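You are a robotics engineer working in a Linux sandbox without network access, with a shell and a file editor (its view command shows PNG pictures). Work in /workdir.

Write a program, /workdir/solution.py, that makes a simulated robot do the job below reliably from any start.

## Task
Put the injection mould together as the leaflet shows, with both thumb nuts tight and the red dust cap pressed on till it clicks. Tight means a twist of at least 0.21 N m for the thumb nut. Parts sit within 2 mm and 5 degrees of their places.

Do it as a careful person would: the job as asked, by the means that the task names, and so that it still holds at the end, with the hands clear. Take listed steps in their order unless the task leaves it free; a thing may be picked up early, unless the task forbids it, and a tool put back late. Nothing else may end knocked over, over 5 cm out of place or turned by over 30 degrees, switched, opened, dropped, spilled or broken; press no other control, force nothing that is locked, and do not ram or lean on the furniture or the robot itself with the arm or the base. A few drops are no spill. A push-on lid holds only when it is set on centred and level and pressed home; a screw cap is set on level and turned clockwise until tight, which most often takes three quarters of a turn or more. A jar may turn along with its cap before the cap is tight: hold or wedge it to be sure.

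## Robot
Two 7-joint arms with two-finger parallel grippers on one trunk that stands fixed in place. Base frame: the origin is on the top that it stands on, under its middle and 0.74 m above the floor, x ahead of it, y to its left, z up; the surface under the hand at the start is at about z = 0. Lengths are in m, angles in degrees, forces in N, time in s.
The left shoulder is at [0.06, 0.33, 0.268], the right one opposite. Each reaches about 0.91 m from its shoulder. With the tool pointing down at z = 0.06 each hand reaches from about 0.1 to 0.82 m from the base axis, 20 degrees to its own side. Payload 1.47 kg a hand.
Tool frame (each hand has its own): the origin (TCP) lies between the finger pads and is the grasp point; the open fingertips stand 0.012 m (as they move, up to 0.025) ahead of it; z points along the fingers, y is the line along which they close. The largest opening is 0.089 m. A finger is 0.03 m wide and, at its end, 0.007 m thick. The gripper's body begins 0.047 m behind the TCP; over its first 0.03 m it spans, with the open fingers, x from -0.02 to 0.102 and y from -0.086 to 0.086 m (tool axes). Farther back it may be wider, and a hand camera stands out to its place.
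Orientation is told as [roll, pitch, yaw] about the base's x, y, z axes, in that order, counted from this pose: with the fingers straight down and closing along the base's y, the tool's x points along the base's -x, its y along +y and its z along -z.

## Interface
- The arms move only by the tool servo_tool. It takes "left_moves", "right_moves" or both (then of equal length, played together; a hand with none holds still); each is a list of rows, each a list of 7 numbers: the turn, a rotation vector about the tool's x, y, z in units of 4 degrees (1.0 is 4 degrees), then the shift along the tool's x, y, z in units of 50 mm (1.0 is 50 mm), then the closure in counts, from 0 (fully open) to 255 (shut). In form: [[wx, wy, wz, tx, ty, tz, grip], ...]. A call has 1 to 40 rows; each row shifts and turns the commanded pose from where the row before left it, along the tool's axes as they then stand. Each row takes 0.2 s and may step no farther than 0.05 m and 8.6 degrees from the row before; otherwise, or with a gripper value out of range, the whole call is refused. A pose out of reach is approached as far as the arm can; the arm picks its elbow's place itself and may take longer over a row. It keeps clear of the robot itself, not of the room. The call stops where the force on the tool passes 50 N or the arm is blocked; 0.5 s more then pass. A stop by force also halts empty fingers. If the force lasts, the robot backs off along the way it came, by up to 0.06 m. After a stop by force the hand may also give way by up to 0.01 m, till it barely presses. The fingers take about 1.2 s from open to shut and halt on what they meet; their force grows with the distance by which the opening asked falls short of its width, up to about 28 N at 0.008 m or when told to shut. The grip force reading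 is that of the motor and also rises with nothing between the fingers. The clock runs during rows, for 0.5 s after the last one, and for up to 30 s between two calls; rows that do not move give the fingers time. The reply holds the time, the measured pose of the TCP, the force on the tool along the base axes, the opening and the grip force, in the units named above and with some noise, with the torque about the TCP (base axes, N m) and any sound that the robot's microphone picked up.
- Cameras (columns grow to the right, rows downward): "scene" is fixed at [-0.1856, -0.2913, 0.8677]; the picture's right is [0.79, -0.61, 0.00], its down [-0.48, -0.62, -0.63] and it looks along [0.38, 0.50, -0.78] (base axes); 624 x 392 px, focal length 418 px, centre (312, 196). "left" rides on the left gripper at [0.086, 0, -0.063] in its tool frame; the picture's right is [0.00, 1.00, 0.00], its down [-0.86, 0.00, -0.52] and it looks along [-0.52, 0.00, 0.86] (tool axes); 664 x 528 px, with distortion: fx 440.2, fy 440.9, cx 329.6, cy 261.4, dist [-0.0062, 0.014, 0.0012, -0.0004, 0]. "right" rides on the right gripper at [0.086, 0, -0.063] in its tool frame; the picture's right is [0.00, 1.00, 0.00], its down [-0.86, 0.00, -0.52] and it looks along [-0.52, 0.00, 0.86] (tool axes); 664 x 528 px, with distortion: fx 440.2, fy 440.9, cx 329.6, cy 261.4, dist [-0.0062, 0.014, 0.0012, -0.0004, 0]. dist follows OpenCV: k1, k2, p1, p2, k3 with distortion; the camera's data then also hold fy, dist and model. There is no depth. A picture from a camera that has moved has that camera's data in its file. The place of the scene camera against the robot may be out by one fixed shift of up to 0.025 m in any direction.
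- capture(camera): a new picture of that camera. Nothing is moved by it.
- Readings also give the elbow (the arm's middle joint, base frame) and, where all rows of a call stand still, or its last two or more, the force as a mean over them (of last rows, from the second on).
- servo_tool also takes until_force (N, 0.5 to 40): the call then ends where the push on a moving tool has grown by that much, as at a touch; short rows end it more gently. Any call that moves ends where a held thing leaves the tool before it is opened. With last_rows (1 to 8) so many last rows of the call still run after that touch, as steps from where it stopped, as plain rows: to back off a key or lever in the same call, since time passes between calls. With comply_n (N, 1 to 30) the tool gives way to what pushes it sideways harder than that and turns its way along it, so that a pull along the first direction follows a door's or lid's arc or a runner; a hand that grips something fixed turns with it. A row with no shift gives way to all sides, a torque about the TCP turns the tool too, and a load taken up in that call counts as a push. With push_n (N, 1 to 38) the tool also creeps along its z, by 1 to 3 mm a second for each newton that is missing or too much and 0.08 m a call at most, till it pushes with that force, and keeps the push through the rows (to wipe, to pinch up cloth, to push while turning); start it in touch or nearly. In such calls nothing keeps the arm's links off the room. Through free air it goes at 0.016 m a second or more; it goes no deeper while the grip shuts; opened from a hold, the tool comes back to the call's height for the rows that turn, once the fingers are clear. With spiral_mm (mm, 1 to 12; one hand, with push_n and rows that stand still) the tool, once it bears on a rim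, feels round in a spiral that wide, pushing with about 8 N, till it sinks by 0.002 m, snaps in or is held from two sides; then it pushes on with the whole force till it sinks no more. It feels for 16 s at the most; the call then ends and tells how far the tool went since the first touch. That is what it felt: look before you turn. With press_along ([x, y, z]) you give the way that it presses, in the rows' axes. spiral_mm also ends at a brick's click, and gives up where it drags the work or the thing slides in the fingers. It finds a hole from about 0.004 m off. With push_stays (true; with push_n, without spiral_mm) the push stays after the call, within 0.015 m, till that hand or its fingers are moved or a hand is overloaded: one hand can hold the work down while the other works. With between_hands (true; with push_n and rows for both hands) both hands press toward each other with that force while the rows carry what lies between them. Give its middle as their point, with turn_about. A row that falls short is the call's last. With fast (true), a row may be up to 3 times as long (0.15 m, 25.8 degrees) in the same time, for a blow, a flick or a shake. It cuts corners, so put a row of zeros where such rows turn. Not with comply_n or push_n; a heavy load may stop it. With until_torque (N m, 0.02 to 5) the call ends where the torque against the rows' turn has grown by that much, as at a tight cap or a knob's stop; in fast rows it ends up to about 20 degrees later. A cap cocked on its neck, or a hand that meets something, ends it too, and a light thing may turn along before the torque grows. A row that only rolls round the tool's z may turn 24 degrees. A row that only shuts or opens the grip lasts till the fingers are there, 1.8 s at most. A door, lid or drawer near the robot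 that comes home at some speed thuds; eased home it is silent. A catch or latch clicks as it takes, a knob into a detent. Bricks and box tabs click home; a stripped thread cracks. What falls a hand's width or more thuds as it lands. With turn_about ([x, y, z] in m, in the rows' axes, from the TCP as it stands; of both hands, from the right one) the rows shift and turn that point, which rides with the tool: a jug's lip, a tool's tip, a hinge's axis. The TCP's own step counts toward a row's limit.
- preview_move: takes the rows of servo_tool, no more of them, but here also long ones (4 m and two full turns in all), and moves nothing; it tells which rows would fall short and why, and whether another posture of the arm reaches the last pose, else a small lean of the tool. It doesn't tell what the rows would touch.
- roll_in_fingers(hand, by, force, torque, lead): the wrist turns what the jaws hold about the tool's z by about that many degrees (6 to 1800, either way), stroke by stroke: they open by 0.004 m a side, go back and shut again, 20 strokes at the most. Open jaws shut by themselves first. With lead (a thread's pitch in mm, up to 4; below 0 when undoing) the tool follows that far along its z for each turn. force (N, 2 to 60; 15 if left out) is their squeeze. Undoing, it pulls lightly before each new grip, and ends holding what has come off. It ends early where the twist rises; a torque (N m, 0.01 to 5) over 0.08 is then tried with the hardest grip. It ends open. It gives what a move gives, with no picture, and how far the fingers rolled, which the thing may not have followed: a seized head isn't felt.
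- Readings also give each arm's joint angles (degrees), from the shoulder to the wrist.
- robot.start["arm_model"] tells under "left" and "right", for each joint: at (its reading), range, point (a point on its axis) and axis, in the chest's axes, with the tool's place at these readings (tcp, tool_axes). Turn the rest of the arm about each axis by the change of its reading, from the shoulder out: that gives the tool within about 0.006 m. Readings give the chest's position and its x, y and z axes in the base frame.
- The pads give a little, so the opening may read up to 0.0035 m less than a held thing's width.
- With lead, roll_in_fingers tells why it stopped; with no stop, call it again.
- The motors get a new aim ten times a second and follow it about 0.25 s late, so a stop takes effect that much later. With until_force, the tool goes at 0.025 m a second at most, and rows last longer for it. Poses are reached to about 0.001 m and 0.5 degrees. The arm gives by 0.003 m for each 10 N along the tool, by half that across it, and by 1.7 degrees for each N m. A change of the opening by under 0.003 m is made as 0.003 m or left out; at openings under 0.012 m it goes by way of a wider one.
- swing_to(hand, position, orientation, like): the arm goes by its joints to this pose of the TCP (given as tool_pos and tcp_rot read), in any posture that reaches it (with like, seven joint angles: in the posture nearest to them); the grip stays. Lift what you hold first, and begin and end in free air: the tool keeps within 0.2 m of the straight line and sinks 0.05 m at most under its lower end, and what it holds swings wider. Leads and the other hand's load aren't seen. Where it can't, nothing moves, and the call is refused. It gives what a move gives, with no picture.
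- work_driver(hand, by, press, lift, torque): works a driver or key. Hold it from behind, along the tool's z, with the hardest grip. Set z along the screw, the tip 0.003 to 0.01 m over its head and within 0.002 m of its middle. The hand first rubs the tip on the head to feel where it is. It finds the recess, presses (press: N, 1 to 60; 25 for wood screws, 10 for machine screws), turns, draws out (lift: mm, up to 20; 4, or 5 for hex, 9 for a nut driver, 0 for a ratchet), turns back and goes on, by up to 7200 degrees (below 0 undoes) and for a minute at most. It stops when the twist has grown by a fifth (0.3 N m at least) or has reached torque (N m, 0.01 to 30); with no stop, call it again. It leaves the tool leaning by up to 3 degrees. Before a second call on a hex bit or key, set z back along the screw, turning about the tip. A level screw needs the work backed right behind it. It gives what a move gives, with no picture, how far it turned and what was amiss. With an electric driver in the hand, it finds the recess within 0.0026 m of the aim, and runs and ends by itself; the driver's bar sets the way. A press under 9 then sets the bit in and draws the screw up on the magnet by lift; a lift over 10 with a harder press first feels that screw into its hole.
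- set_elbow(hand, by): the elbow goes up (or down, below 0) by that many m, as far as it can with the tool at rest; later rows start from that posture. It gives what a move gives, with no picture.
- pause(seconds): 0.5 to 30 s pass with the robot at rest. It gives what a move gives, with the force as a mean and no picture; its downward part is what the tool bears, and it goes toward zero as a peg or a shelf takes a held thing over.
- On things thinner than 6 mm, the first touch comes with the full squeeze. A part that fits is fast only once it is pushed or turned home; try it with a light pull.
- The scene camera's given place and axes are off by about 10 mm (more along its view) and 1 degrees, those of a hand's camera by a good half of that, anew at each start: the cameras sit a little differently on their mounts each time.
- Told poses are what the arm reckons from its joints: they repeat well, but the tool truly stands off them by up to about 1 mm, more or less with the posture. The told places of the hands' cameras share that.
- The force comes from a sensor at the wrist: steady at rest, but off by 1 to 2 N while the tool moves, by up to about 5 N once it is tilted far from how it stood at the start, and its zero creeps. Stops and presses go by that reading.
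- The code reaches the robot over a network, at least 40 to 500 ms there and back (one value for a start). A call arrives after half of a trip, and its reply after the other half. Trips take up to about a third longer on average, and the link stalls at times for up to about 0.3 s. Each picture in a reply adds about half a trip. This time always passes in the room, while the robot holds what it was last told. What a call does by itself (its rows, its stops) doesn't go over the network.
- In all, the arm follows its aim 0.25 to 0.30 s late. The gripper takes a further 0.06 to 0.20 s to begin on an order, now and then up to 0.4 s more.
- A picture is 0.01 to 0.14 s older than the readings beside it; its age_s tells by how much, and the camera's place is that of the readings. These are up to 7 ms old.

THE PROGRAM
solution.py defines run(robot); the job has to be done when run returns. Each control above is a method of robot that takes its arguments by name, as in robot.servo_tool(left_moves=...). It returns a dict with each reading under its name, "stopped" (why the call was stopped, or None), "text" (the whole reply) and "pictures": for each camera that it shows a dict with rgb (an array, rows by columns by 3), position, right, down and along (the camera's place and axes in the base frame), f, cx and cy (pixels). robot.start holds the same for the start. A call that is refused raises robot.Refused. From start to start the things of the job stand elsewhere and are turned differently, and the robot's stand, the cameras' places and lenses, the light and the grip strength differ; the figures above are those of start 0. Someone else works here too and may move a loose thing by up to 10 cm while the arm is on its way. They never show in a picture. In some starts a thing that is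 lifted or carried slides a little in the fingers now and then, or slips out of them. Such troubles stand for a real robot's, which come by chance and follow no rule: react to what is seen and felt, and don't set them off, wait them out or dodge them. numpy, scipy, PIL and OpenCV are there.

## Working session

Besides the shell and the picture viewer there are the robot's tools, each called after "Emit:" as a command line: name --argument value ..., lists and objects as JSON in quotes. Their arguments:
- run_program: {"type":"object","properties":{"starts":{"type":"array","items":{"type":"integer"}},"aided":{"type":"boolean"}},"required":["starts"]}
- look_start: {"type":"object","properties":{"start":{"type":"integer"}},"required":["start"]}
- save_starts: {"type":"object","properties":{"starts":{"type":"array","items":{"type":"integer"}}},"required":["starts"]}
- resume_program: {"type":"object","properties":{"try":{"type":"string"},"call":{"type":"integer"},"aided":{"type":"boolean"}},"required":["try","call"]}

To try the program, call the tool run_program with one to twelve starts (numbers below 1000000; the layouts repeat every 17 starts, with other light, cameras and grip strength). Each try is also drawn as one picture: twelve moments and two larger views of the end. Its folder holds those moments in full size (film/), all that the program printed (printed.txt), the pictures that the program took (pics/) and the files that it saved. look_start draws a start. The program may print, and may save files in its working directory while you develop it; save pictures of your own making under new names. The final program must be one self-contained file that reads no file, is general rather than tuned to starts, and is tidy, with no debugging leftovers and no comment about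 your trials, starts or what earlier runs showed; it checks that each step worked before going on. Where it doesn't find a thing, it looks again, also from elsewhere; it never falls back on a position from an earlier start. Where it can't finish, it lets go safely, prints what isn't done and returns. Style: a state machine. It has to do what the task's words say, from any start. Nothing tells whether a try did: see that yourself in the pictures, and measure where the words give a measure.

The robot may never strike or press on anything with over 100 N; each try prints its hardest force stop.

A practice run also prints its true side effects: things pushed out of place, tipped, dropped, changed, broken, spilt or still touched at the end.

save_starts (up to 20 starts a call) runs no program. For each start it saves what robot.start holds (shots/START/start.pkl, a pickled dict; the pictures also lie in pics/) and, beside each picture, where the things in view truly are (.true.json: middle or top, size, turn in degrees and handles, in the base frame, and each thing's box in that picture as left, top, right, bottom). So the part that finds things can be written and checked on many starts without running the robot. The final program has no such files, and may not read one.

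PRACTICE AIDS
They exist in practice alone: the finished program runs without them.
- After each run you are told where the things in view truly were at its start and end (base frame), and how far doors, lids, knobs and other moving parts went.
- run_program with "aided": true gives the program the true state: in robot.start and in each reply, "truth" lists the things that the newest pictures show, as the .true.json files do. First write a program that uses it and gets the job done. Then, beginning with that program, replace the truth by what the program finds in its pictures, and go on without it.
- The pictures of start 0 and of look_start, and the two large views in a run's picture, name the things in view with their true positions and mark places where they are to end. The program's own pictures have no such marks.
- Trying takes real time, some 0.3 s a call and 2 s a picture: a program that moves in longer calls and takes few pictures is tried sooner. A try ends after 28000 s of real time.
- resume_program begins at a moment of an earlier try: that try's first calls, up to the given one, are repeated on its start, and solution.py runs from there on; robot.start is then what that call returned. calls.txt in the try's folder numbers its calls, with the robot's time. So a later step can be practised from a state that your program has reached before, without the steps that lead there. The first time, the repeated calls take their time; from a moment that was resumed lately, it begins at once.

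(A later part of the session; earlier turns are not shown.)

```bash
cd /workdir && for s in 9 11 16; do echo "#### $s"; cut -c1-600 runs/009_start$s/printed.txt | head -20; done; grep -n "" runs/009_start11/calls.txt | sed -n '440,462p' | cut -c1-160; cat asm0.py | sed -n '35,64p'; cat runs/006_start6/log.txt 2>/dev/null | grep -i -A6 "nut" | cut -c1-330 | head -40
```

```text
#### 9
#### 11
#### 16
440:440 581.6 s servo_tool
441:441 584.9 s swing_to
442:442 587.8 s swing_to
443:443 590.4 s swing_to
444:444 592.9 s swing_to
445:445 593.0 s preview_move
446:446 594.4 s servo_tool
447:447 595.5 s pause
448:448 595.6 s capture
449:449 596.8 s servo_tool
450:450 597.9 s pause
451:451 598.0 s capture
452:452 601.0 s servo_tool
453:453 603.2 s servo_tool
454:454 604.3 s pause
455:455 604.4 s capture
456:456 605.6 s servo_tool
457:457 606.7 s pause
458:458 606.8 s capture
459:459 608.8 s servo_tool
460:460 611.0 s swing_to
461:461 611.1 s preview_move
462:462 612.3 s servo_tool
            a.move(ps[0]);d.snap(h,'lifted '+name);print(' lifted',a.force,a.moment*100)
            if i==0:
                sg=1 if h=='left' else -1
                at=np.array([0.3,0,0.27]);d.goto(h,Pose(at+UP*0.03,tool_axes(np.radians(sg*90))))
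                R=tool_axes(np.radians(-sg*90),np.radians(59));cam=at+[0,-sg*(0.16 if w<50 else 0.25),-0.012]
                d.goto(o,Pose(cam-R@CAMERA_MOUNT.p,R));d.snap(o,'side '+name)
                d.goto(h,Pose(at+[0,sg*0.02,0],tool_axes(np.radians(sg*90),np.radians(60))));d.snap(o,'under '+name)
                d.park(o)
            tgt=d.base+np.array(seat)*MM
            best=[]
            for hd in(90,270):
                ps=[Pose([*tgt[:2],z],tool_axes(np.radians(hd))) for z in(0.16,tgt[2]+up+0.008,tgt[2]+up-0.045)]
                qs,c=d.reach(h,ps)
                if qs is not None: best.append((c,qs,ps))
            c,qs,ps=min(best,key=lambda b:b[0]);d.go(h,qs[0]);d.snap(h,'over '+name)
            a.move(ps[1]);d.snap(h,'near '+name);f0=a.force
            a.move(ps[2],until_force=5,step=0.005);print(' touch',a.stopped,'foot',(a.pose.p-UP*up-d.base)*1e3,a.force-f0);d.snap(h,'touch '+name)
            if name=='thumb nut':
                for j in range(4):
                    r=d.robot.roll_in_fingers(hand=h,by=1800,force=20,torque=0.3,lead=1.25);a.note(r);print(r['text'][:900])
                    d.snap(h,'rolled '+name);print([t for t in d.robot.truth if t['name']==name])
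                    if 'twist' in r['text'] or r['stopped']: break
                a.aim=a.pose
            else:
                a.move(a.aim,rest=10,push_n=30 if name=='dust cap' else 12);print(' push',a.stopped,'foot',(a.pose.p-UP*up-d.base)*1e3,a.force-f0,a.text[:700]);a.aim=Pose(a.pose.p,a.aim.R)
            a.grip(w*MM+0.012);d.snap(h,'released '+name);a.move(ps[1].raised(0.03));d.snap(h,'placed '+name);a.move(ps[0])
            print([(np.round((t['centre']-d.base)*1e3),t['foot_top_z'],t['tilt']) for t in d.robot.truth if t['name']==name])
    for hd in (0,90,180,270): 
        if d.goto(h,Pose(d.base+UP*0.17,tool_axes(np.radians(hd)))): d.snap(h,'final')
    d.park(h)
```

```bash
cd /workdir && grep -i "rolled\|twist\|stroke" runs/006_start6/printed.txt | cut -c1-400 | head -12; grep -h "push" runs/009_start{4,5,7}/log.txt | grep -v pushed | cut -c1-330 | awk 'NR%3==0' | head -16; grep -h -A8 "dust cap" runs/009_start{4,5,7,8}/log.txt | grep "touch\|push " | cut -c1-300
```

```text
fingers rolled: 1200.0
strokes: 7
fingers rolled: 900.0
strokes: 6
fingers rolled: 402.0
strokes: 5
stopped: the twist at the wrist rose to the torque asked for
fingers rolled: 970.0
strokes: 6
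fingers rolled: 900.0
strokes: 6
fingers rolled: 300.0
 push None foot [ 0.4  2.5 -0.4] [-2.1 -2.1  8.9] [] []
 push stopped in row 9 (left hand): it sank and bears again, or is held from two sides; the commanded pose is now the measured one foot [ 1.5  0.6 -3.1] [ 0.  -1.5  0.2] ['stopped in row 9 (left hand): it sank and bears again, or is held from two sides; the commanded pose is now the measured one'] []
 push None foot [ 0.7 -0.7  0.2] [-2.5  2.3  9.7] [] []
 push None foot [ 0.6 -0.3 -0.2] [-1.7  2.4 10.6] [] []
 push None foot [ 0.5  0.3 -0.1] [-2.1 -3.6  8.7] [] []
 push None foot [ 1.3 -1.3 -1.1] [-2.3  1.2  9.9] [] []
 push None foot [ 0.9 -1.9 -0.4] [-2.1  1.5  8.7] [] []
 push None foot [ 0.2  0.4 -1.8] [-2.9 -4.9 10.3] [] []
 push None foot [ 1.3 -1.2  0. ] [-2.1  1.6  9.6] [] []
 push stopped in row 9 (left hand): it sank and bears again, or is held from two sides; the commanded pose is now the measured one foot [-0.   0.5 -0.6] [ 0.9 -0.9  0.1] ['stopped in row 9 (left hand): it sank and bears again, or is held from two sides; the commanded pose is now the measured one'] []
 push None foot [ 0.3  0.3 -0.5] [-2.7  2.7  8.1] [] []
 push None foot [-0.  -0.1 -0.6] [-2.4 -3.   8.6] [] []
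 push None foot [ 0.2 -0.1 -0.2] [-3.1  5.4 11.6] [] []
 push None foot [ 0.6  0.8 -2.5] [ -6.8 -10.8  28.7] [] []
 touch stopped in row 7 (right hand): the force on the tool changed by as muc foot [0.2 0.5 1.8] [0.2 0.5 1.4]
 push None foot [ 0.8  2.4 -1.9] [ -6.  -10.6  30.4] ['heard: snap'] [('heard', 'snap')]
 touch stopped in row 7 (left hand): the force on the tool changed by as much foot [ 1.2 -0.1  1. ] [-0.2 -0.5 -0.7]
 push None foot [ 1.3 -2.  -2.5] [-6.3  9.3 29.3] [] []
 touch stopped in row 7 (right hand): the force on the tool changed by as muc foot [ 0.3 -0.6  0.3] [-0.3 -0.2 -0.9]
 push None foot [ 0.6  0.8 -2.5] [ -6.8 -10.8  28.7] [] []
 touch stopped in row 7 (right hand): the force on the tool changed by as muc foot [ 0.7 -0.   0.4] [ 0.6  0.6 -0.9]
 push None foot [-0.5  0.5 -0.2] [ 1.3 -5.7 10.4] [] []
```

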